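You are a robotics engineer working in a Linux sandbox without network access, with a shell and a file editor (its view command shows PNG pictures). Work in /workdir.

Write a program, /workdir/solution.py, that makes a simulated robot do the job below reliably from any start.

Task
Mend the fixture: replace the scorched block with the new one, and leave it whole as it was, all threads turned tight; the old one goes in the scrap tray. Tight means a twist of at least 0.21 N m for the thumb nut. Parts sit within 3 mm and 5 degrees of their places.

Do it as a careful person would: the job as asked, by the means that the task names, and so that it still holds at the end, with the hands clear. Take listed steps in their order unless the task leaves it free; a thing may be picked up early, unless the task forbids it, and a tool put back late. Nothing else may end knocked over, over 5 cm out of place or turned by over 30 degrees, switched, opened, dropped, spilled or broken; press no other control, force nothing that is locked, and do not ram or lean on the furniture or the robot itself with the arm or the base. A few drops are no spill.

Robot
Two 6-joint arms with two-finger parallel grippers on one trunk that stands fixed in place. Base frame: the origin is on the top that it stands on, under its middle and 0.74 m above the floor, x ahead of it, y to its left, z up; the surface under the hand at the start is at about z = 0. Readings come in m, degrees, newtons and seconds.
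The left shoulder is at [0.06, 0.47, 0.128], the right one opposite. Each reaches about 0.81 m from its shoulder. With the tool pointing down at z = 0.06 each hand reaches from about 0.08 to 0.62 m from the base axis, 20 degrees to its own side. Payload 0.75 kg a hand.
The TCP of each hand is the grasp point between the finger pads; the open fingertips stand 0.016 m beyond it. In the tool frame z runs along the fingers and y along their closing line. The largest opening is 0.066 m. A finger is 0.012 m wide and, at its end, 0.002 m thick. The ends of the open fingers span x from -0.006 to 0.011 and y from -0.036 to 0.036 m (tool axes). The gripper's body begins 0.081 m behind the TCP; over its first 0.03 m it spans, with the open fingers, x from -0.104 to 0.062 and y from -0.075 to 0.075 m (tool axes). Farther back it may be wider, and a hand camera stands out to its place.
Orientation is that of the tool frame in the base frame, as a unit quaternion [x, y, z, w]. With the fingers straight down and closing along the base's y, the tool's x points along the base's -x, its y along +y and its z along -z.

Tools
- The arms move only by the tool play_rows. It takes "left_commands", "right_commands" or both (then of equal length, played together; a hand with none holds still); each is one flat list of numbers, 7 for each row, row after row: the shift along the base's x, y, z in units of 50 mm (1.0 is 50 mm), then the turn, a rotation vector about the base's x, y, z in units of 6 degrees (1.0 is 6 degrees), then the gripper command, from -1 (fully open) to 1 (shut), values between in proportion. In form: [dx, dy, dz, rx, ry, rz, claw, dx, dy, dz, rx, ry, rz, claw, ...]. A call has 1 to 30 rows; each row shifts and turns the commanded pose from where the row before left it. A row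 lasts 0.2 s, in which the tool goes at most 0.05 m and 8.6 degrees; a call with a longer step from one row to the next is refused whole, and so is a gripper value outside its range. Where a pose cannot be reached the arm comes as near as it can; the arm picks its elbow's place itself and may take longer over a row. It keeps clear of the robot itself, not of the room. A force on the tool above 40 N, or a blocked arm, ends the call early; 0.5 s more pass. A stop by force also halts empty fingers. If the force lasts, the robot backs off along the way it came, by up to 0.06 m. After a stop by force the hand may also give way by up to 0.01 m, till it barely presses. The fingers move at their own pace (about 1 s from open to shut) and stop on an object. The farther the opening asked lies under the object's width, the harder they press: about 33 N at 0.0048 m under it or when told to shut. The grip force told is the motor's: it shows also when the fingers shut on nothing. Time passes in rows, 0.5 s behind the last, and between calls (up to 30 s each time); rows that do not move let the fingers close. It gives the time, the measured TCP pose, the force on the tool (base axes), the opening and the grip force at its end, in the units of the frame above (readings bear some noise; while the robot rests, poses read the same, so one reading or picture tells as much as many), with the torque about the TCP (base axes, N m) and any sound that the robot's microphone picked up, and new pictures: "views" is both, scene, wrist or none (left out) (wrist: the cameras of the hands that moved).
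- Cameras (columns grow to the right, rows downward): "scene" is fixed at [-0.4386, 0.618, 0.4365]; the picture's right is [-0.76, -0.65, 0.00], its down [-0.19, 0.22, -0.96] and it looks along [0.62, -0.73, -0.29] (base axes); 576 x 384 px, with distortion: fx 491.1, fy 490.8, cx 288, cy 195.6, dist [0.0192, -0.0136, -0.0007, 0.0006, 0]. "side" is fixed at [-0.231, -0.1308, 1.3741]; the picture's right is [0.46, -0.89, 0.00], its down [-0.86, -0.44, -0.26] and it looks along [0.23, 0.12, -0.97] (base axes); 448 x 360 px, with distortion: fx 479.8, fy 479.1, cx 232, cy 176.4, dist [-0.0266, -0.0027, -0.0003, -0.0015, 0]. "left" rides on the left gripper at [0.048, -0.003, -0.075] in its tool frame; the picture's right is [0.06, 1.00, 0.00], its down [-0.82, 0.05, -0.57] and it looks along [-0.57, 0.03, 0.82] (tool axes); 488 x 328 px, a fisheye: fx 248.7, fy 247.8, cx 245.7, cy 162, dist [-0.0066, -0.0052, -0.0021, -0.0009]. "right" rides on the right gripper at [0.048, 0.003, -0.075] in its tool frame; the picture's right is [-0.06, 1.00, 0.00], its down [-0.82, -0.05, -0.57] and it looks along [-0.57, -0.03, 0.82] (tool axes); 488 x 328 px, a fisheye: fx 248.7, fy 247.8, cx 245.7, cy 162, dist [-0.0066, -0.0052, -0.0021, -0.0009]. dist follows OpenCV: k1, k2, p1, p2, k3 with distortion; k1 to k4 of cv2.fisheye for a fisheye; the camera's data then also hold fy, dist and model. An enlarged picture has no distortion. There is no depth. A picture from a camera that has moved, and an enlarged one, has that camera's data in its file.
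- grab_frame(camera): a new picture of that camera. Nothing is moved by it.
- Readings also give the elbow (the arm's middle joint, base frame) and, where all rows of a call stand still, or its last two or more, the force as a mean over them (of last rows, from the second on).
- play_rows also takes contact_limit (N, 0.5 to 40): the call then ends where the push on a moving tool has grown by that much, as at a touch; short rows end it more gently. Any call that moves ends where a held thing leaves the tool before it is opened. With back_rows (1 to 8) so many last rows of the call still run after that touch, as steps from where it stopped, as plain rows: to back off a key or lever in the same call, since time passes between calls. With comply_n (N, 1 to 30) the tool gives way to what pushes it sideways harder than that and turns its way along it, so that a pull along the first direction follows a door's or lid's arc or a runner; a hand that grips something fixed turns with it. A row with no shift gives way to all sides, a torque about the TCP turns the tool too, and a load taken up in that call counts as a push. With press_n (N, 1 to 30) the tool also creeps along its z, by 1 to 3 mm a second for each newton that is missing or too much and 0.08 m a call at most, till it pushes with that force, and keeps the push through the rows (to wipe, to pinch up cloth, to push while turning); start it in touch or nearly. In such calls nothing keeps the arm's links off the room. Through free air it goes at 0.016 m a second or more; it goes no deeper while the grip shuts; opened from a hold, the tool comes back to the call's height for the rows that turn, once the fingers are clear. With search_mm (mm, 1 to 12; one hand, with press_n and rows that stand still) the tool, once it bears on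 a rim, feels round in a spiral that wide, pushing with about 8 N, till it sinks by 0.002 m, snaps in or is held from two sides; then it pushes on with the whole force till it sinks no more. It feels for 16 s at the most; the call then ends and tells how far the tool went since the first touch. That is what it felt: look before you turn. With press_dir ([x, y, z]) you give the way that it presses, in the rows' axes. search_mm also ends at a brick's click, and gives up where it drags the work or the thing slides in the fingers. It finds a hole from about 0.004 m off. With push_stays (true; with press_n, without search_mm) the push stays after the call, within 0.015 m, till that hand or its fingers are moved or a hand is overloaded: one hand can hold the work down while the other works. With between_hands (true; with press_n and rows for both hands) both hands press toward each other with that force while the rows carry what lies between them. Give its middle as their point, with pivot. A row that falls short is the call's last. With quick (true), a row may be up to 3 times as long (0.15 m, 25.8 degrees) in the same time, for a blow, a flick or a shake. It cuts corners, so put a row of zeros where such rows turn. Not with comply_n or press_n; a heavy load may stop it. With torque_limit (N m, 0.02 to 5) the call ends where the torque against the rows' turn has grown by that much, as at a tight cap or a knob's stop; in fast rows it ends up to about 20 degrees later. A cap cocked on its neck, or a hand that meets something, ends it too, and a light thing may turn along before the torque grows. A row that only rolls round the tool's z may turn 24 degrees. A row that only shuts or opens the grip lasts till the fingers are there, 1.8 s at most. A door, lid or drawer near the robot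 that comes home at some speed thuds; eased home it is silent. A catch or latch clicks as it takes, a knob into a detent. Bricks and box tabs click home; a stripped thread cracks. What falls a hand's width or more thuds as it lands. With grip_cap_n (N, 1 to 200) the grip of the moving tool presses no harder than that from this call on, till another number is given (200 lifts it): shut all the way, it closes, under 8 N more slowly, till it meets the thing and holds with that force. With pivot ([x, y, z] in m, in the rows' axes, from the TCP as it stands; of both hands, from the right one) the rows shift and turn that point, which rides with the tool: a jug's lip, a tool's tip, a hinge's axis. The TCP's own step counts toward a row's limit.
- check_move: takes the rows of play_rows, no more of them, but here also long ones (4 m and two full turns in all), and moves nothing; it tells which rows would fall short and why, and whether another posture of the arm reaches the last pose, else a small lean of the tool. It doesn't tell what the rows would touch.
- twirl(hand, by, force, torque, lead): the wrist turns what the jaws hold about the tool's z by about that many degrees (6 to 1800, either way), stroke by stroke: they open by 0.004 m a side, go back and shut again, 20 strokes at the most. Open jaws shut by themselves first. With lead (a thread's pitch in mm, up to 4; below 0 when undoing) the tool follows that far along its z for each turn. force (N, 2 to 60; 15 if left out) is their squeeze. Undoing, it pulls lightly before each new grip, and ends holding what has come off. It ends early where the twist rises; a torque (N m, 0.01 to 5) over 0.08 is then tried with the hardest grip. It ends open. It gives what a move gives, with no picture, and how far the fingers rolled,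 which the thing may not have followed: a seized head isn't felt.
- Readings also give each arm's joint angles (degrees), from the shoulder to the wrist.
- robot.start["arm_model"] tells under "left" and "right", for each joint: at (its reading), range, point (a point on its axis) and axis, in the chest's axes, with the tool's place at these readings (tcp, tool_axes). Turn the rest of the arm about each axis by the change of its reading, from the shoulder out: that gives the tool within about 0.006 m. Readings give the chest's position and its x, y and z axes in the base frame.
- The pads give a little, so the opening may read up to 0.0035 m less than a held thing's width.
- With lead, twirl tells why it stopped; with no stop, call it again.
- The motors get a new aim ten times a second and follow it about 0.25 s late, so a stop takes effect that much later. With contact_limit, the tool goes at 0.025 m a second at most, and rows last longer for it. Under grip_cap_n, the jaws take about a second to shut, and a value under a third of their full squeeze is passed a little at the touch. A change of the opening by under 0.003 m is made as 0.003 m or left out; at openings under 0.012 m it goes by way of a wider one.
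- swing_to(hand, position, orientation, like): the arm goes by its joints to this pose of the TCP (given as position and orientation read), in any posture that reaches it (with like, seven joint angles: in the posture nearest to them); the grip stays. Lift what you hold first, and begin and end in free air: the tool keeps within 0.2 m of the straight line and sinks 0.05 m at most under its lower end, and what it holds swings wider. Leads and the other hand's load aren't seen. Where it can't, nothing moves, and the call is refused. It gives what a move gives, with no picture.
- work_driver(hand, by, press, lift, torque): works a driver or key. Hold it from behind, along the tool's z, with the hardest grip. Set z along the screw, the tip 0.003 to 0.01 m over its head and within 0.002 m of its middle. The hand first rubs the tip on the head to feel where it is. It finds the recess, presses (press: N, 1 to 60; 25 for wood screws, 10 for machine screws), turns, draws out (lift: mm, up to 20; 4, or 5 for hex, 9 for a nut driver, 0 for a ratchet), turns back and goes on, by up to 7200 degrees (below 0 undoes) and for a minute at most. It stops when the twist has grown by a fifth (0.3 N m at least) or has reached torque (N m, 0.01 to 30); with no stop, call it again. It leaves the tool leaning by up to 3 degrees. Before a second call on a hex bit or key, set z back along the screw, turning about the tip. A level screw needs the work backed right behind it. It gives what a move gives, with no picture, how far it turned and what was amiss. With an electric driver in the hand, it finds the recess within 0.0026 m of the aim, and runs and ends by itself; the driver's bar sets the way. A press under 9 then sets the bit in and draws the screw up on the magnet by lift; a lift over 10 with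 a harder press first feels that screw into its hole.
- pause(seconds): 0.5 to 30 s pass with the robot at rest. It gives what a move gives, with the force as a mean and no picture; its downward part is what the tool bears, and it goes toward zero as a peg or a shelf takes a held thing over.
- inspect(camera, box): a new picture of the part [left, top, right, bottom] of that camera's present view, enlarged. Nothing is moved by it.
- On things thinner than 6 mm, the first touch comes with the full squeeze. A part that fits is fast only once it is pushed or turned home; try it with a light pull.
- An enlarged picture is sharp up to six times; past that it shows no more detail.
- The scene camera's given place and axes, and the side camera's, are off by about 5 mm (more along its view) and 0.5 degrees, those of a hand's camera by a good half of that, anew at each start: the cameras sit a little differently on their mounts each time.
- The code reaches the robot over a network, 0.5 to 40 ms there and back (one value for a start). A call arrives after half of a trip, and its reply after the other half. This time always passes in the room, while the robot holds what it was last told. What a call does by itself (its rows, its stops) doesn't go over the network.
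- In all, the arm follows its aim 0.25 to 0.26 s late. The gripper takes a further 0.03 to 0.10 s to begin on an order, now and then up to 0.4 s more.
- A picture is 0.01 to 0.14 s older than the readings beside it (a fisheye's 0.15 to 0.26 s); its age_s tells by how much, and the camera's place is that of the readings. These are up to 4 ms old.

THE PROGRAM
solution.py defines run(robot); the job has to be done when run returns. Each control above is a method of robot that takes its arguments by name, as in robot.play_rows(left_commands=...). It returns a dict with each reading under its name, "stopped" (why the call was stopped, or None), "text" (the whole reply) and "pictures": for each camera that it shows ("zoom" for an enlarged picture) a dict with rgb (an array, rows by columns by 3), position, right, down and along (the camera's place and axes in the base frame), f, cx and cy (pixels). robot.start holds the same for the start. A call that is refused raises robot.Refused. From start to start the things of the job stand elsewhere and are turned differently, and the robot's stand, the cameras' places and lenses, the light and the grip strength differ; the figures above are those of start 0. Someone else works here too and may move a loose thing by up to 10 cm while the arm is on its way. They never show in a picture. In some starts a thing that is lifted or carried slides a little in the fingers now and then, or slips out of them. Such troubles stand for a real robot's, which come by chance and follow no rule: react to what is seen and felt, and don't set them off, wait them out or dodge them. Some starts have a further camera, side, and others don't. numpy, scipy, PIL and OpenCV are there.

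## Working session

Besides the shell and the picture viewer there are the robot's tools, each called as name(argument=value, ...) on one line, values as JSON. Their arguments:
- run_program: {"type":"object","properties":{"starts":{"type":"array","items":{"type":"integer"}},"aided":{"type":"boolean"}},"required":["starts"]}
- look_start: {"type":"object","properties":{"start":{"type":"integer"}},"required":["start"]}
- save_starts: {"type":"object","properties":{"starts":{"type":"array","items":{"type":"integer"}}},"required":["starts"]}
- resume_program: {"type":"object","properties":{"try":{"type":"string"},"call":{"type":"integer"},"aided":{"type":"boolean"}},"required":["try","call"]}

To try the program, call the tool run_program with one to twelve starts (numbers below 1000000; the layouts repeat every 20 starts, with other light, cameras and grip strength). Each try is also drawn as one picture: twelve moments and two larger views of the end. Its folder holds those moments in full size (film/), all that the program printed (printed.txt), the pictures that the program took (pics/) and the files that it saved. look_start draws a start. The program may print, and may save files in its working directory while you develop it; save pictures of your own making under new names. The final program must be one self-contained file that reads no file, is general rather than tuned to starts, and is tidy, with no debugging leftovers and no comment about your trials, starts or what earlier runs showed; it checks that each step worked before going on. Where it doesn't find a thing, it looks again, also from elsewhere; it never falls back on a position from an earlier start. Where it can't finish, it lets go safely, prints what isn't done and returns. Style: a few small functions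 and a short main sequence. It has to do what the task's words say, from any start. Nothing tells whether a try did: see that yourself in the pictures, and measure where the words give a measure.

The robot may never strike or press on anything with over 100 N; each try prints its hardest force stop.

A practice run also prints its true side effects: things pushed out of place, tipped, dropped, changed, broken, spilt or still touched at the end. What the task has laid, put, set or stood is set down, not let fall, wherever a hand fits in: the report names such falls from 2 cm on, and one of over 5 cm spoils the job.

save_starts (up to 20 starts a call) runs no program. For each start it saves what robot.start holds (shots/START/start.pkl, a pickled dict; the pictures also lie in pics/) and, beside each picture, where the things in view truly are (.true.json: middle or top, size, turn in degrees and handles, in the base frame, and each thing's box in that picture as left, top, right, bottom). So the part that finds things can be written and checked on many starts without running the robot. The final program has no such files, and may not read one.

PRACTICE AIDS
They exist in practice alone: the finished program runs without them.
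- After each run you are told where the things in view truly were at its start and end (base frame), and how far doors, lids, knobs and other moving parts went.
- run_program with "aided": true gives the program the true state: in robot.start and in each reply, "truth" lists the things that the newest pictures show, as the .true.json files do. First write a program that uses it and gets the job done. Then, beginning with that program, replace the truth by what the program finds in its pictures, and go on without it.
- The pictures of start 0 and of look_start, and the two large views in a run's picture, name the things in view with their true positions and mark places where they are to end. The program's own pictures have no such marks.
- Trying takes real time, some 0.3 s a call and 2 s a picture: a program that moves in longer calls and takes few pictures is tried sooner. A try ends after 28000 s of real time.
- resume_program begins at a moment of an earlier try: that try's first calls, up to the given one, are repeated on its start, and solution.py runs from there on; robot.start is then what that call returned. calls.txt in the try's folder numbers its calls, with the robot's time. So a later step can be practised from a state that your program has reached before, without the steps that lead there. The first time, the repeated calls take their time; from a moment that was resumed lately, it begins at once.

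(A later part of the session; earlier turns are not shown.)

run_program(starts=[320,321,322,323,324,326,327,328,329,331,333,337], aided=true)

```text
start 320: the program ran to its end; ended at 1059 s after 863 calls; force stops 2, the hardest at 47 N; side effects: tf bridge is still touched; picture: runs/016_start320/film.png
truly, at the start (base frame, m): new block middle [0.186, 0.297, 0.016], turned 119.0 degrees; nest plate middle [0.17, 0.01, 0.073], turned -90.0 degrees; pressure bridge middle [0.17, 0.01, 0.099], turned -90.0 degrees; spacer sleeve middle [0.17, 0.078, 0.09], turned -90.0 degrees; thrust collar middle [0.17, 0.078, 0.121], turned -90.0 degrees; spacer sleeve middle [0.17, -0.058, 0.09], turned -90.0 degrees; thrust collar middle [0.17, -0.058, 0.121], turned -90.0 degrees; thumb nut middle [0.17, 0.078, 0.134], turned -90.0 degrees; thumb nut middle [0.17, -0.058, 0.134], turned -90.0 degrees; scorched block middle [0.17, 0.01, 0.06], turned -90.0 degrees; scrap bin top [0.103, -0.264, 0.004], turned -92.0 degrees; leaflet middle [0.473, -0.043, 0.133], turned -90.0 degrees; scrap tray middle [0.103, -0.264, 0.023], turned -92.0 degrees
truly, at the end (base frame, m): new block middle [0.186, 0.297, 0.016], turned 119.0 degrees; nest plate middle [0.17, 0.01, 0.074], turned -90.0 degrees; pressure bridge middle [0.173, 0.348, 0.301], turned -89.0 degrees; spacer sleeve middle [0.17, 0.078, 0.09], turned -90.0 degrees; thrust collar middle [0.109, 0.223, 0.005], turned -91.0 degrees; spacer sleeve middle [0.17, -0.058, 0.09], turned -90.0 degrees; thrust collar middle [0.233, -0.233, 0.005], turned -89.0 degrees; thumb nut middle [-0.001, 0.06, 0.015], turned 69.0 degrees; thumb nut middle [0.251, -0.163, 0.009], turned 19.0 degrees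; scorched block middle [0.17, 0.01, 0.061], turned -90.0 degrees; scrap bin top [0.103, -0.264, 0.004], turned -92.0 degrees; scrap tray middle [0.103, -0.264, 0.023], turned -92.0 degrees
Not done: there is no room for the bridge
real 2051 s

start 321: the program ran to its end; ended at 460 s after 332 calls; force stops 0; side effects: tf nut is still touched; picture: runs/016_start321/film.png
truly, at the start (base frame, m): new block middle [0.173, 0.275, 0.016], turned 63.0 degrees; nest plate middle [0.22, 0.06, 0.073], turned -90.0 degrees; pressure bridge middle [0.22, 0.06, 0.099], turned -90.0 degrees; spacer sleeve middle [0.22, 0.128, 0.09], turned -90.0 degrees; thrust collar middle [0.22, 0.128, 0.121], turned -90.0 degrees; spacer sleeve middle [0.22, -0.008, 0.09], turned -90.0 degrees; thrust collar middle [0.22, -0.008, 0.121], turned -90.0 degrees; thumb nut middle [0.22, 0.128, 0.134], turned -90.0 degrees; thumb nut middle [0.22, -0.008, 0.134], turned -90.0 degrees; scorched block middle [0.22, 0.06, 0.06], turned -90.0 degrees; scrap bin top [0.194, -0.243, 0.004], turned -109.0 degrees; leaflet middle [0.507, 0.207, 0.133], turned -82.0 degrees; scrap tray middle [0.194, -0.243, 0.023], turned -109.0 degrees
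truly, at the end (base frame, m): new block middle [0.173, 0.275, 0.016], turned 63.0 degrees; nest plate middle [0.22, 0.06, 0.074], turned -90.0 degrees; pressure bridge middle [0.22, 0.06, 0.099], turned -90.0 degrees; spacer sleeve middle [0.22, 0.128, 0.09], turned -90.0 degrees; thrust collar middle [0.22, 0.128, 0.122], turned -90.0 degrees; spacer sleeve middle [0.22, -0.008, 0.09], turned -90.0 degrees; thrust collar middle [0.22, -0.008, 0.122], turned -90.0 degrees; thumb nut middle [0.252, 0.251, 0.009], turned -159.0 degrees; thumb nut middle [0.162, -0.351, 0.292], turned -42.0 degrees; scorched block middle [0.22, 0.06, 0.061], turned -90.0 degrees; scrap bin top [0.194, -0.244, 0.004], turned -109.0 degrees; scrap tray middle [0.194, -0.244, 0.023], turned -109.0 degrees; leaflet middle [0.507, 0.207, 0.133], turned -82.0 degrees
Not done: there is no room for the nut
real 1029 s

start 322: the program ran to its end; ended at 625 s after 509 calls; force stops 0; side effects: tf bridge is still touched; picture: runs/016_start322/film.png
truly, at the start (base frame, m): new block middle [0.299, 0.125, 0.016], turned -11.0 degrees; nest plate middle [0.22, -0.04, 0.073], turned -90.0 degrees; pressure bridge middle [0.22, -0.04, 0.099], turned -90.0 degrees; spacer sleeve middle [0.22, 0.028, 0.09], turned -90.0 degrees; thrust collar middle [0.22, 0.028, 0.121], turned -90.0 degrees; spacer sleeve middle [0.22, -0.108, 0.09], turned -90.0 degrees; thrust collar middle [0.22, -0.108, 0.121], turned -90.0 degrees; thumb nut middle [0.22, 0.028, 0.134], turned -90.0 degrees; thumb nut middle [0.22, -0.108, 0.134], turned -90.0 degrees; scorched block middle [0.22, -0.04, 0.06], turned -90.0 degrees; scrap bin top [0.291, -0.295, 0.004], turned -69.0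 degrees; scrap tray middle [0.291, -0.295, 0.023], turned -69.0 degrees; leaflet middle [0.53, -0.076, 0.133], turned -92.0 degrees
truly, at the end (base frame, m): new block middle [0.299, 0.125, 0.016], turned -11.0 degrees; nest plate middle [0.22, -0.04, 0.074], turned -90.0 degrees; pressure bridge middle [0.176, -0.349, 0.3], turned -91.0 degrees; spacer sleeve middle [0.22, 0.027, 0.09], turned -90.0 degrees; thrust collar middle [0.209, 0.181, 0.005], turned -91.0 degrees; spacer sleeve middle [0.22, -0.108, 0.09], turned -90.0 degrees; thrust collar middle [0.156, -0.207, 0.005], turned -75.0 degrees; thumb nut middle [0.119, 0.112, 0.009], turned 21.0 degrees; thumb nut middle [0.146, -0.267, 0.009], turned 50.0 degrees; scorched block middle [0.22, -0.04, 0.061], turned -90.0 degrees; scrap bin top [0.291, -0.295, 0.004], turned -69.0 degrees; scrap tray middle [0.291, -0.295, 0.023], turned -69.0 degrees
Not done: there is no room for the bridge
real 1292 s

start 323: the program ran to its end; ended at 583 s after 469 calls; force stops 0; side effects: tf bridge is still touched; picture: runs/016_start323/film.png
truly, at the start (base frame, m): new block middle [0.2, 0.246, 0.016], turned -132.0 degrees; nest plate middle [0.17, 0.01, 0.073], turned -90.0 degrees; pressure bridge middle [0.17, 0.01, 0.099], turned -90.0 degrees; spacer sleeve middle [0.17, 0.078, 0.09], turned -90.0 degrees; thrust collar middle [0.17, 0.078, 0.121], turned -90.0 degrees; spacer sleeve middle [0.17, -0.058, 0.09], turned -90.0 degrees; thrust collar middle [0.17, -0.058, 0.121], turned -90.0 degrees; thumb nut middle [0.17, 0.078, 0.134], turned -90.0 degrees; thumb nut middle [0.17, -0.058, 0.134], turned -90.0 degrees; scorched block middle [0.17, 0.01, 0.06],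 turned -90.0 degrees; scrap bin top [0.183, -0.283, 0.004], turned -64.0 degrees; leaflet middle [0.396, 0.111, 0.133], turned -102.0 degrees; scrap tray middle [0.183, -0.283, 0.023], turned -64.0 degrees
truly, at the end (base frame, m): new block middle [0.198, 0.244, 0.016], turned -133.0 degrees; nest plate middle [0.17, 0.01, 0.074], turned -90.0 degrees; pressure bridge middle [0.167, 0.353, 0.302], turned -90.0 degrees; spacer sleeve middle [0.17, 0.078, 0.09], turned -90.0 degrees; thrust collar middle [0.12, 0.19, 0.005], turned -105.0 degrees; spacer sleeve middle [0.17, -0.058, 0.09], turned -90.0 degrees; thrust collar middle [0.027, -0.2, 0.005], turned -90.0 degrees; thumb nut middle [0.248, 0.18, 0.009], turned 56.0 degrees; thumb nut middle [0.067, -0.139, 0.009], turned -11.0 degrees; scorched block middle [0.17, 0.01, 0.061], turned -90.0 degrees; scrap bin top [0.183, -0.283, 0.004], turned -64.0 degrees; scrap tray middle [0.183, -0.283, 0.023], turned -64.0 degrees; leaflet middle [0.424, 0.101, 0.133], turned -110.0 degrees
Not done: there is no room for the bridge
real 1223 s

start 324: the program ran to its end; ended at 373 s after 256 calls; force stops 0; side effects: tf nut is still touched; picture: runs/016_start324/film.png
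truly, at the start (base frame, m): new block middle [0.162, 0.212, 0.016], turned 123.0 degrees; nest plate middle [0.17, 0.01, 0.073], turned -90.0 degrees; pressure bridge middle [0.17, 0.01, 0.099], turned -90.0 degrees; spacer sleeve middle [0.17, 0.078, 0.09], turned -90.0 degrees; thrust collar middle [0.17, 0.078, 0.121], turned -90.0 degrees; spacer sleeve middle [0.17, -0.058, 0.09], turned -90.0 degrees; thrust collar middle [0.17, -0.058, 0.121], turned -90.0 degrees; thumb nut middle [0.17, 0.078, 0.134], turned -90.0 degrees; thumb nut middle [0.17, -0.058, 0.134], turned -90.0 degrees; scorched block middle [0.17, 0.01, 0.06], turned -90.0 degrees; scrap bin top [0.228, -0.249, 0.004], turned -71.0 degrees; leaflet middle [0.459, 0.034, 0.133], turned -92.0 degrees; scrap tray middle [0.228, -0.249, 0.023], turned -71.0 degrees
truly, at the end (base frame, m): new block middle [0.162, 0.212, 0.016], turned 123.0 degrees; nest plate middle [0.17, 0.01, 0.074], turned -90.0 degrees; pressure bridge middle [0.17, 0.01, 0.099], turned -90.0 degrees; spacer sleeve middle [0.17, 0.078, 0.09], turned -90.0 degrees; thrust collar middle [0.17, 0.078, 0.122], turned -90.0 degrees; spacer sleeve middle [0.17, -0.058, 0.09], turned -90.0 degrees; thrust collar middle [0.17, -0.058, 0.121], turned -90.0 degrees; thumb nut middle [0.263, 0.388, 0.009], turned 37.0 degrees; thumb nut middle [0.17, -0.352, 0.292], turned 141.0 degrees; scorched block middle [0.17, 0.01, 0.061], turned -90.0 degrees; scrap bin top [0.23, -0.252, 0.004], turned -71.0 degrees; scrap tray middle [0.23, -0.252, 0.023], turned -71.0 degrees
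Not done: there is no room for the nut
real 856 s

start 326: the program ran to its end; ended at 1475 s after 1214 calls; force stops 0; side effects: none; picture: runs/016_start326/film.png
truly, at the start (base frame, m): new block middle [0.126, 0.26, 0.016], turned 149.0 degrees; nest plate middle [0.22, 0.06, 0.073], turned -90.0 degrees; pressure bridge middle [0.22, 0.06, 0.099], turned -90.0 degrees; spacer sleeve middle [0.22, 0.128, 0.09], turned -90.0 degrees; thrust collar middle [0.22, 0.128, 0.121], turned -90.0 degrees; spacer sleeve middle [0.22, -0.008, 0.09], turned -90.0 degrees; thrust collar middle [0.22, -0.008, 0.121], turned -90.0 degrees; thumb nut middle [0.22, 0.128, 0.134], turned -90.0 degrees; thumb nut middle [0.22, -0.008, 0.134], turned -90.0 degrees; scorched block middle [0.22, 0.06, 0.06], turned -90.0 degrees; scrap bin top [0.316, -0.247, 0.004], turned -92.0 degrees; leaflet middle [0.495, 0.108, 0.133], turned -72.0 degrees; scrap tray middle [0.316, -0.247, 0.023], turned -92.0 degrees
truly, at the end (base frame, m): new block middle [0.126, 0.26, 0.016], turned 149.0 degrees; nest plate middle [0.22, 0.06, 0.074], turned -90.0 degrees; pressure bridge middle [0.355, 0.209, 0.025], turned -73.0 degrees; spacer sleeve middle [0.22, 0.128, 0.09], turned -89.0 degrees; thrust collar middle [0.194, 0.3, 0.005], turned 14.0 degrees; spacer sleeve middle [0.22, -0.008, 0.09], turned -92.0 degrees; thrust collar middle [0.262, -0.146, 0.005], turned -104.0 degrees; thumb nut middle [0.106, 0.17, 0.009], turned 74.0 degrees; thumb nut middle [0.132, -0.117, 0.009], turned 29.0 degrees; scorched block middle [0.22, 0.06, 0.061], turned -90.0 degrees; scrap bin top [0.318, -0.256, 0.004], turned -91.0 degrees; scrap tray middle [0.318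, -0.256, 0.023], turned -91.0 degrees
real 2747 s

start 327: the program ran to its end; ended at 208 s after 143 calls; force stops 0; side effects: tf nut is still touched; picture: runs/016_start327/film.png
truly, at the start (base frame, m): new block middle [0.191, 0.307, 0.016], turned 81.0 degrees; nest plate middle [0.22, -0.04, 0.073], turned -90.0 degrees; pressure bridge middle [0.22, -0.04, 0.099], turned -90.0 degrees; spacer sleeve middle [0.22, 0.028, 0.09], turned -90.0 degrees; thrust collar middle [0.22, 0.028, 0.121], turned -90.0 degrees; spacer sleeve middle [0.22, -0.108, 0.09], turned -90.0 degrees; thrust collar middle [0.22, -0.108, 0.121], turned -90.0 degrees; thumb nut middle [0.22, 0.028, 0.134], turned -90.0 degrees; thumb nut middle [0.22, -0.108, 0.134], turned -90.0 degrees; scorched block middle [0.22, -0.04, 0.06], turned -90.0 degrees; scrap bin top [0.243, -0.383, 0.004], turned -52.0 degrees; leaflet middle [0.499, 0.09, 0.133], turned -103.0 degrees; scrap tray middle [0.243, -0.383, 0.023], turned -52.0 degrees
truly, at the end (base frame, m): new block middle [0.191, 0.307, 0.016], turned 81.0 degrees; nest plate middle [0.22, -0.04, 0.074], turned -90.0 degrees; pressure bridge middle [0.22, -0.04, 0.099], turned -90.0 degrees; spacer sleeve middle [0.22, 0.028, 0.091], turned -90.0 degrees; thrust collar middle [0.22, 0.027, 0.122], turned -90.0 degrees; spacer sleeve middle [0.22, -0.108, 0.09], turned -90.0 degrees; thrust collar middle [0.22, -0.109, 0.121], turned -90.0 degrees; thumb nut middle [0.166, 0.35, 0.289], turned 54.0 degrees; thumb nut middle [0.22, -0.108, 0.134], turned -90.0 degrees; scorched block middle [0.22, -0.04, 0.06], turned -90.0 degrees; scrap bin top [0.243, -0.383, 0.004], turned -52.0 degrees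; scrap tray middle [0.243, -0.383, 0.023], turned -52.0 degrees
Not done: there is no room for the nut
real 515 s

start 328: the program ran to its end; ended at 528 s after 407 calls; force stops 0; side effects: tf bridge is still touched; picture: runs/016_start328/film.png
truly, at the start (base frame, m): new block middle [0.141, 0.233, 0.016], turned 21.0 degrees; nest plate middle [0.17, 0.01, 0.073], turned -90.0 degrees; pressure bridge middle [0.17, 0.01, 0.099], turned -90.0 degrees; spacer sleeve middle [0.17, 0.078, 0.09], turned -90.0 degrees; thrust collar middle [0.17, 0.078, 0.121], turned -90.0 degrees; spacer sleeve middle [0.17, -0.058, 0.09], turned -90.0 degrees; thrust collar middle [0.17, -0.058, 0.121], turned -90.0 degrees; thumb nut middle [0.17, 0.078, 0.134], turned -90.0 degrees; thumb nut middle [0.17, -0.058, 0.134], turned -90.0 degrees; scorched block middle [0.17, 0.01, 0.06], turned -90.0 degrees; scrap bin top [0.218, -0.261, 0.004], turned -79.0 degrees; leaflet middle [0.446, 0.164, 0.133], turned -98.0 degrees; scrap tray middle [0.218, -0.261, 0.023], turned -79.0 degrees
truly, at the end (base frame, m): new block middle [0.137, 0.237, 0.016], turned 26.0 degrees; nest plate middle [0.17, 0.01, 0.074], turned -90.0 degrees; pressure bridge middle [0.171, 0.357, 0.297], turned -89.0 degrees; spacer sleeve middle [0.17, 0.078, 0.09], turned -90.0 degrees; thrust collar middle [-0.031, 0.262, 0.005], turned -90.0 degrees; spacer sleeve middle [0.17, -0.058, 0.09], turned -90.0 degrees; thrust collar middle [0.069, -0.207, 0.005], turned -90.0 degrees; thumb nut middle [0.26, 0.393, 0.009], turned 139.0 degrees; thumb nut middle [0.059, -0.134, 0.009], turned 70.0 degrees; scorched block middle [0.17, 0.01, 0.061], turned -90.0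 degrees; scrap bin top [0.218, -0.261, 0.004], turned -79.0 degrees; scrap tray middle [0.218, -0.261, 0.023], turned -79.0 degrees; leaflet middle [0.446, 0.164, 0.133], turned -98.0 degrees
Not done: there is no room for the bridge
real 1120 s

start 329: the program ran to its end; ended at 204 s after 141 calls; force stops 0; side effects: tf nut is still touched; picture: runs/016_start329/film.png
truly, at the start (base frame, m): new block middle [0.276, 0.12, 0.016], turned -103.0 degrees; nest plate middle [0.22, -0.09, 0.073], turned -90.0 degrees; pressure bridge middle [0.22, -0.09, 0.099], turned -90.0 degrees; thrust collar middle [0.22, -0.022, 0.121], turned -90.0 degrees; spacer sleeve middle [0.22, -0.158, 0.09], turned -90.0 degrees; thrust collar middle [0.22, -0.158, 0.121], turned -90.0 degrees; thumb nut middle [0.22, -0.022, 0.134], turned -90.0 degrees; thumb nut middle [0.22, -0.158, 0.134], turned -90.0 degrees; scorched block middle [0.22, -0.09, 0.06], turned -90.0 degrees; scrap bin top [0.298, -0.377, 0.004], turned -120.0 degrees; scrap tray middle [0.298, -0.377, 0.023], turned -120.0 degrees; leaflet middle [0.533, -0.001, 0.133], turned -95.0 degrees
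truly, at the end (base frame, m): new block middle [0.276, 0.12, 0.016], turned -103.0 degrees; nest plate middle [0.22, -0.09, 0.074], turned -90.0 degrees; pressure bridge middle [0.22, -0.09, 0.099], turned -90.0 degrees; thrust collar middle [0.22, -0.022, 0.122], turned -90.0 degrees; spacer sleeve middle [0.22, -0.158, 0.09], turned -90.0 degrees; thrust collar middle [0.22, -0.158, 0.121], turned -90.0 degrees; thumb nut middle [0.165, 0.348, 0.293], turned -95.0 degrees; thumb nut middle [0.22, -0.158, 0.134], turned -90.0 degrees; scorched block middle [0.22, -0.09, 0.06], turned -90.0 degrees; scrap bin top [0.298, -0.377, 0.004], turned -120.0 degrees; scrap tray middle [0.298, -0.377, 0.023], turned -120.0 degrees
Not done: there is no room for the nut
real 506 s

start 331: the program ran to its end; ended at 213 s after 150 calls; force stops 0; side effects: tf nut is still touched; picture: runs/016_start331/film.png
truly, at the start (base frame, m): new block middle [0.238, 0.178, 0.016], turned 61.0 degrees; nest plate middle [0.17, 0.01, 0.073], turned -90.0 degrees; pressure bridge middle [0.17, 0.01, 0.099], turned -90.0 degrees; thrust collar middle [0.17, 0.078, 0.121], turned -90.0 degrees; spacer sleeve middle [0.17, -0.058, 0.09], turned -90.0 degrees; thrust collar middle [0.17, -0.058, 0.121], turned -90.0 degrees; thumb nut middle [0.17, 0.078, 0.134], turned -90.0 degrees; thumb nut middle [0.17, -0.058, 0.134], turned -90.0 degrees; scorched block middle [0.17, 0.01, 0.06], turned -90.0 degrees; scrap bin top [0.189, -0.25, 0.004], turned -83.0 degrees; leaflet middle [0.442, -0.041, 0.133], turned -96.0 degrees; scrap tray middle [0.189, -0.25, 0.023], turned -83.0 degrees
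truly, at the end (base frame, m): new block middle [0.238, 0.178, 0.016], turned 61.0 degrees; nest plate middle [0.17, 0.01, 0.074], turned -90.0 degrees; pressure bridge middle [0.17, 0.01, 0.099], turned -90.0 degrees; thrust collar middle [0.17, 0.078, 0.122], turned -90.0 degrees; spacer sleeve middle [0.17, -0.058, 0.09], turned -90.0 degrees; thrust collar middle [0.17, -0.058, 0.121], turned -90.0 degrees; thumb nut middle [0.166, 0.353, 0.288], turned 165.0 degrees; thumb nut middle [0.17, -0.058, 0.134], turned -90.0 degrees; scorched block middle [0.17, 0.01, 0.06], turned -90.0 degrees; scrap bin top [0.189, -0.25, 0.004], turned -83.0 degrees; scrap tray middle [0.189, -0.25, 0.023], turned -83.0 degrees
Not done: there is no room for the nut
real 547 s

start 333: the program ran to its end; ended at 211 s after 144 calls; force stops 0; side effects: tf nut is still touched; picture: runs/016_start333/film.png
truly, at the start (base frame, m): new block middle [0.338, 0.191, 0.016], turned -124.0 degrees; nest plate middle [0.27, 0.01, 0.073], turned -90.0 degrees; pressure bridge middle [0.27, 0.01, 0.099], turned -90.0 degrees; spacer sleeve middle [0.27, 0.078, 0.09], turned -90.0 degrees; thrust collar middle [0.27, 0.078, 0.121], turned -90.0 degrees; spacer sleeve middle [0.27, -0.058, 0.09], turned -90.0 degrees; thrust collar middle [0.27, -0.058, 0.121], turned -90.0 degrees; thumb nut middle [0.27, 0.078, 0.134], turned -90.0 degrees; thumb nut middle [0.27, -0.058, 0.134], turned -90.0 degrees; scorched block middle [0.27, 0.01, 0.06], turned -90.0 degrees; scrap bin top [0.224, -0.273, 0.004], turned -82.0 degrees; scrap tray middle [0.224, -0.273, 0.023], turned -82.0 degrees; leaflet middle [0.556, -0.057, 0.133], turned -83.0 degrees
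truly, at the end (base frame, m): new block middle [0.338, 0.191, 0.016], turned -124.0 degrees; nest plate middle [0.27, 0.01, 0.074], turned -90.0 degrees; pressure bridge middle [0.27, 0.01, 0.099], turned -90.0 degrees; spacer sleeve middle [0.27, 0.078, 0.09], turned -90.0 degrees; thrust collar middle [0.27, 0.077, 0.122], turned -90.0 degrees; spacer sleeve middle [0.27, -0.058, 0.09], turned -90.0 degrees; thrust collar middle [0.27, -0.059, 0.121], turned -90.0 degrees; thumb nut middle [0.164, 0.37, 0.288], turned -89.0 degrees; thumb nut middle [0.27, -0.058, 0.134], turned -90.0 degrees; scorched block middle [0.27, 0.01, 0.06], turned -90.0 degrees; scrap bin top [0.224, -0.273, 0.004], turned -82.0 degrees; scrap tray middle [0.224, -0.273, 0.023], turned -82.0 degrees
Not done: there is no room for the nut
real 528 s

start 337: the program ran to its end; ended at 219 s after 146 calls; force stops 0; side effects: tf nut is still touched; picture: runs/016_start337/film.png
truly, at the start (base frame, m): new block middle [0.253, 0.187, 0.016], turned 107.0 degrees; nest plate middle [0.17, 0.01, 0.073], turned -90.0 degrees; pressure bridge middle [0.17, 0.01, 0.099], turned -90.0 degrees; spacer sleeve middle [0.17, 0.078, 0.09], turned -90.0 degrees; thrust collar middle [0.17, 0.078, 0.121], turned -90.0 degrees; spacer sleeve middle [0.17, -0.058, 0.09], turned -90.0 degrees; thrust collar middle [0.17, -0.058, 0.121], turned -90.0 degrees; thumb nut middle [0.17, 0.078, 0.134], turned -90.0 degrees; thumb nut middle [0.17, -0.058, 0.134], turned -90.0 degrees; scorched block middle [0.17, 0.01, 0.06], turned -90.0 degrees; scrap bin top [0.228, -0.293, 0.004], turned -79.0 degrees; leaflet middle [0.476, -0.084, 0.133], turned -92.0 degrees;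 scrap tray middle [0.228, -0.293, 0.023], turned -79.0 degrees
truly, at the end (base frame, m): new block middle [0.253, 0.187, 0.016], turned 107.0 degrees; nest plate middle [0.17, 0.01, 0.073], turned -90.0 degrees; pressure bridge middle [0.17, 0.01, 0.099], turned -90.0 degrees; spacer sleeve middle [0.17, 0.078, 0.09], turned -90.0 degrees; thrust collar middle [0.17, 0.078, 0.122], turned -90.0 degrees; spacer sleeve middle [0.17, -0.058, 0.09], turned -90.0 degrees; thrust collar middle [0.17, -0.058, 0.121], turned -90.0 degrees; thumb nut middle [0.171, 0.355, 0.289], turned -70.0 degrees; thumb nut middle [0.17, -0.058, 0.134], turned -90.0 degrees; scorched block middle [0.17, 0.01, 0.06], turned -90.0 degrees; scrap bin top [0.228, -0.293, 0.004], turned -79.0 degrees; scrap tray middle [0.228, -0.293, 0.023], turned -79.0 degrees
Not done: there is no room for the nut
real 525 s
```

```bash
cd /workdir; ls runs | tail -30; wc -l p/*.py; for s in 327 329 331; do echo == $s; cat runs/016_start$s/out.txt | tail -30; done
```

```text
012_start0
013_start0
013_start1
014_start300
014_start301
014_start302
014_start303
014_start305
014_start307
014_start309
014_start310
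014_start312
014_start313
014_start315
014_start316
015_start0
015_start1
015_start2
016_start320
016_start321
016_start322
016_start323
016_start324
016_start326
016_start327
016_start328
016_start329
016_start331
016_start333
016_start337
  100 p/a_geo.py
  165 p/b_model.py
  312 p/c_vis.py
  337 p/d_arm.py
  454 p/e_job.py
   55 p/z_dev.py
 1423 total
== 327
 136   189 ===== mishap left nut
 137   189     truth thumb nut [0.059, 0.128, 0.168] 66.0 180 [0.159, 0.176]
 137   189     truth thumb nut [0.22, -0.108, 0.134] -90.0 0 [0.126, 0.143]
 137   189 MISHAP there is no room for the nut
 137   189 ===== mishap left nut
 138   189     truth thumb nut [0.059, 0.128, 0.168] 66.0 180 [0.16, 0.177]
 138   189     truth thumb nut [0.22, -0.108, 0.134] -90.0 0 [0.126, 0.143]
 138   189 MISHAP there is no room for the nut
 138   189 ===== mishap left nut
 139   189     truth thumb nut [0.059, 0.128, 0.169] 66.0 180 [0.16, 0.177]
 139   189     truth thumb nut [0.22, -0.108, 0.134] -90.0 0 [0.126, 0.143]
 139   189 MISHAP there is no room for the nut
 139   189 ===== mishap left nut
 140   189     truth thumb nut [0.059, 0.128, 0.169] 66.0 180 [0.16, 0.178]
 140   189     truth thumb nut [0.22, -0.108, 0.134] -90.0 0 [0.126, 0.143]
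 140   189 RESULT FAILED nut
 140   189 FAILED there is no room for the nut
 142   208    glide [105.  221.7 125. ] miss [ 1.9 -0.1 -2. ] z 298.0 F [0.2, 0.5, -2.8]
 143   208     truth new block [0.191, 0.307, 0.016] 81.0 0 [0.0, 0.031]
 143   208     truth nest plate [0.22, -0.04, 0.074] -90.0 0 [0.067, 0.081]
 143   208     truth pressure bridge [0.22, -0.04, 0.099] -90.0 0 [0.081, 0.118]
 143   208     truth spacer sleeve [0.22, 0.028, 0.091] -90.0 0 [0.075, 0.106]
 143   208     truth thrust collar [0.22, 0.027, 0.122] -90.0 0 [0.117, 0.127]
 143   208     truth spacer sleeve [0.22, -0.108, 0.09] -90.0 0 [0.075, 0.105]
 143   208     truth thrust collar [0.22, -0.109, 0.121] -90.0 0 [0.117, 0.126]
 143   208     truth thumb nut [0.166, 0.35, 0.289] 54.0 179 [0.28, 0.298]
 143   208     truth thumb nut [0.22, -0.108, 0.134] -90.0 0 [0.126, 0.143]
 143   208     truth scorched block [0.22, -0.04, 0.06] -90.0 0 [0.045, 0.076]
 143   208     truth scrap bin None -52.0 None None
 143   208     truth scrap tray [0.243, -0.383, 0.023] -52.0 0 [0.0, 0.045]
== 329
 134   185 MISHAP there is no room for the nut
 134   185 ===== mishap left nut
 135   185     truth thumb nut [0.184, 0.133, 0.17] -93.0 180 [0.161, 0.178]
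 135   185     truth thumb nut [0.22, -0.158, 0.134] -90.0 0 [0.126, 0.143]
 135   185 MISHAP there is no room for the nut
 135   185 ===== mishap left nut
 136   185     truth thumb nut [0.184, 0.133, 0.17] -93.0 180 [0.162, 0.179]
 136   185     truth thumb nut [0.22, -0.158, 0.134] -90.0 0 [0.126, 0.143]
 136   185 MISHAP there is no room for the nut
 136   185 ===== mishap left nut
 137   185     truth thumb nut [0.184, 0.133, 0.171] -93.0 180 [0.162, 0.179]
 137   185     truth thumb nut [0.22, -0.158, 0.134] -90.0 0 [0.126, 0.143]
 137   185 MISHAP there is no room for the nut
 137   185 ===== mishap left nut
 138   185     truth thumb nut [0.184, 0.133, 0.171] -93.0 180 [0.162, 0.18]
 138   185     truth thumb nut [0.22, -0.158, 0.134] -90.0 0 [0.126, 0.143]
 138   185 RESULT FAILED nut
 138   185 FAILED there is no room for the nut
 140   204    glide [-18.2 213.5 124.3] miss [0.7 0.7 0.5] z 300.5 F [1.1, -0.2, -2.1]
 141   204     truth new block [0.276, 0.12, 0.016] -103.0 0 [0.0, 0.031]
 141   204     truth nest plate [0.22, -0.09, 0.074] -90.0 0 [0.067, 0.081]
 141   204     truth pressure bridge [0.22, -0.09, 0.099] -90.0 0 [0.081, 0.117]
 141   204     truth thrust collar [0.22, -0.022, 0.122] -90.0 0 [0.117, 0.126]
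 141   204     truth spacer sleeve [0.22, -0.158, 0.09] -90.0 0 [0.075, 0.105]
 141   204     truth thrust collar [0.22, -0.158, 0.121] -90.0 0 [0.117, 0.126]
 141   204     truth thumb nut [0.165, 0.348, 0.293] -95.0 179 [0.284, 0.302]
 141   204     truth thumb nut [0.22, -0.158, 0.134] -90.0 0 [0.126, 0.143]
 141   204     truth scorched block [0.22, -0.09, 0.06] -90.0 0 [0.045, 0.076]
 141   204     truth scrap bin None -120.0 None None
 141   204     truth scrap tray [0.298, -0.377, 0.023] -120.0 0 [0.0, 0.045]
== 331
 143   194 MISHAP there is no room for the nut
 143   194 ===== mishap left nut
 144   194     truth thumb nut [0.194, 0.415, 0.166] -126.0 180 [0.157, 0.175]
 144   194     truth thumb nut [0.17, -0.058, 0.134] -90.0 0 [0.126, 0.143]
 144   194 MISHAP there is no room for the nut
 144   194 ===== mishap left nut
 145   194     truth thumb nut [0.194, 0.415, 0.166] -126.0 180 [0.158, 0.175]
 145   194     truth thumb nut [0.17, -0.058, 0.134] -90.0 0 [0.126, 0.143]
 145   194 MISHAP there is no room for the nut
 145   194 ===== mishap left nut
 146   194     truth thumb nut [0.194, 0.415, 0.166] -126.0 180 [0.158, 0.175]
 146   194     truth thumb nut [0.17, -0.058, 0.134] -90.0 0 [0.126, 0.143]
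 146   194 MISHAP there is no room for the nut
 146   194 ===== mishap left nut
 147   194     truth thumb nut [0.194, 0.415, 0.166] -126.0 180 [0.158, 0.175]
 147   194     truth thumb nut [0.17, -0.058, 0.134] -90.0 0 [0.126, 0.143]
 147   194 RESULT FAILED nut
 147   194 FAILED there is no room for the nut
 149   213    glide [-30.1 -64.2 124.4] miss [-0.7 -0.  -1.1] z 298.9 F [-0.8, 1.5, -3.2]
 150   213     truth new block [0.238, 0.178, 0.016] 61.0 0 [0.0, 0.031]
 150   213     truth nest plate [0.17, 0.01, 0.074] -90.0 0 [0.067, 0.081]
 150   213     truth pressure bridge [0.17, 0.01, 0.099] -90.0 0 [0.081, 0.118]
 150   213     truth thrust collar [0.17, 0.078, 0.122] -90.0 0 [0.117, 0.127]
 150   213     truth spacer sleeve [0.17, -0.058, 0.09] -90.0 0 [0.075, 0.105]
 150   213     truth thrust collar [0.17, -0.058, 0.121] -90.0 0 [0.117, 0.126]
 150   213     truth thumb nut [0.166, 0.353, 0.288] 165.0 179 [0.279, 0.297]
 150   213     truth thumb nut [0.17, -0.058, 0.134] -90.0 0 [0.126, 0.143]
 150   213     truth scorched block [0.17, 0.01, 0.06] -90.0 0 [0.045, 0.076]
 150   213     truth scrap bin None -83.0 None None
 150   213     truth scrap tray [0.189, -0.25, 0.023] -83.0 0 [0.0, 0.045]
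```

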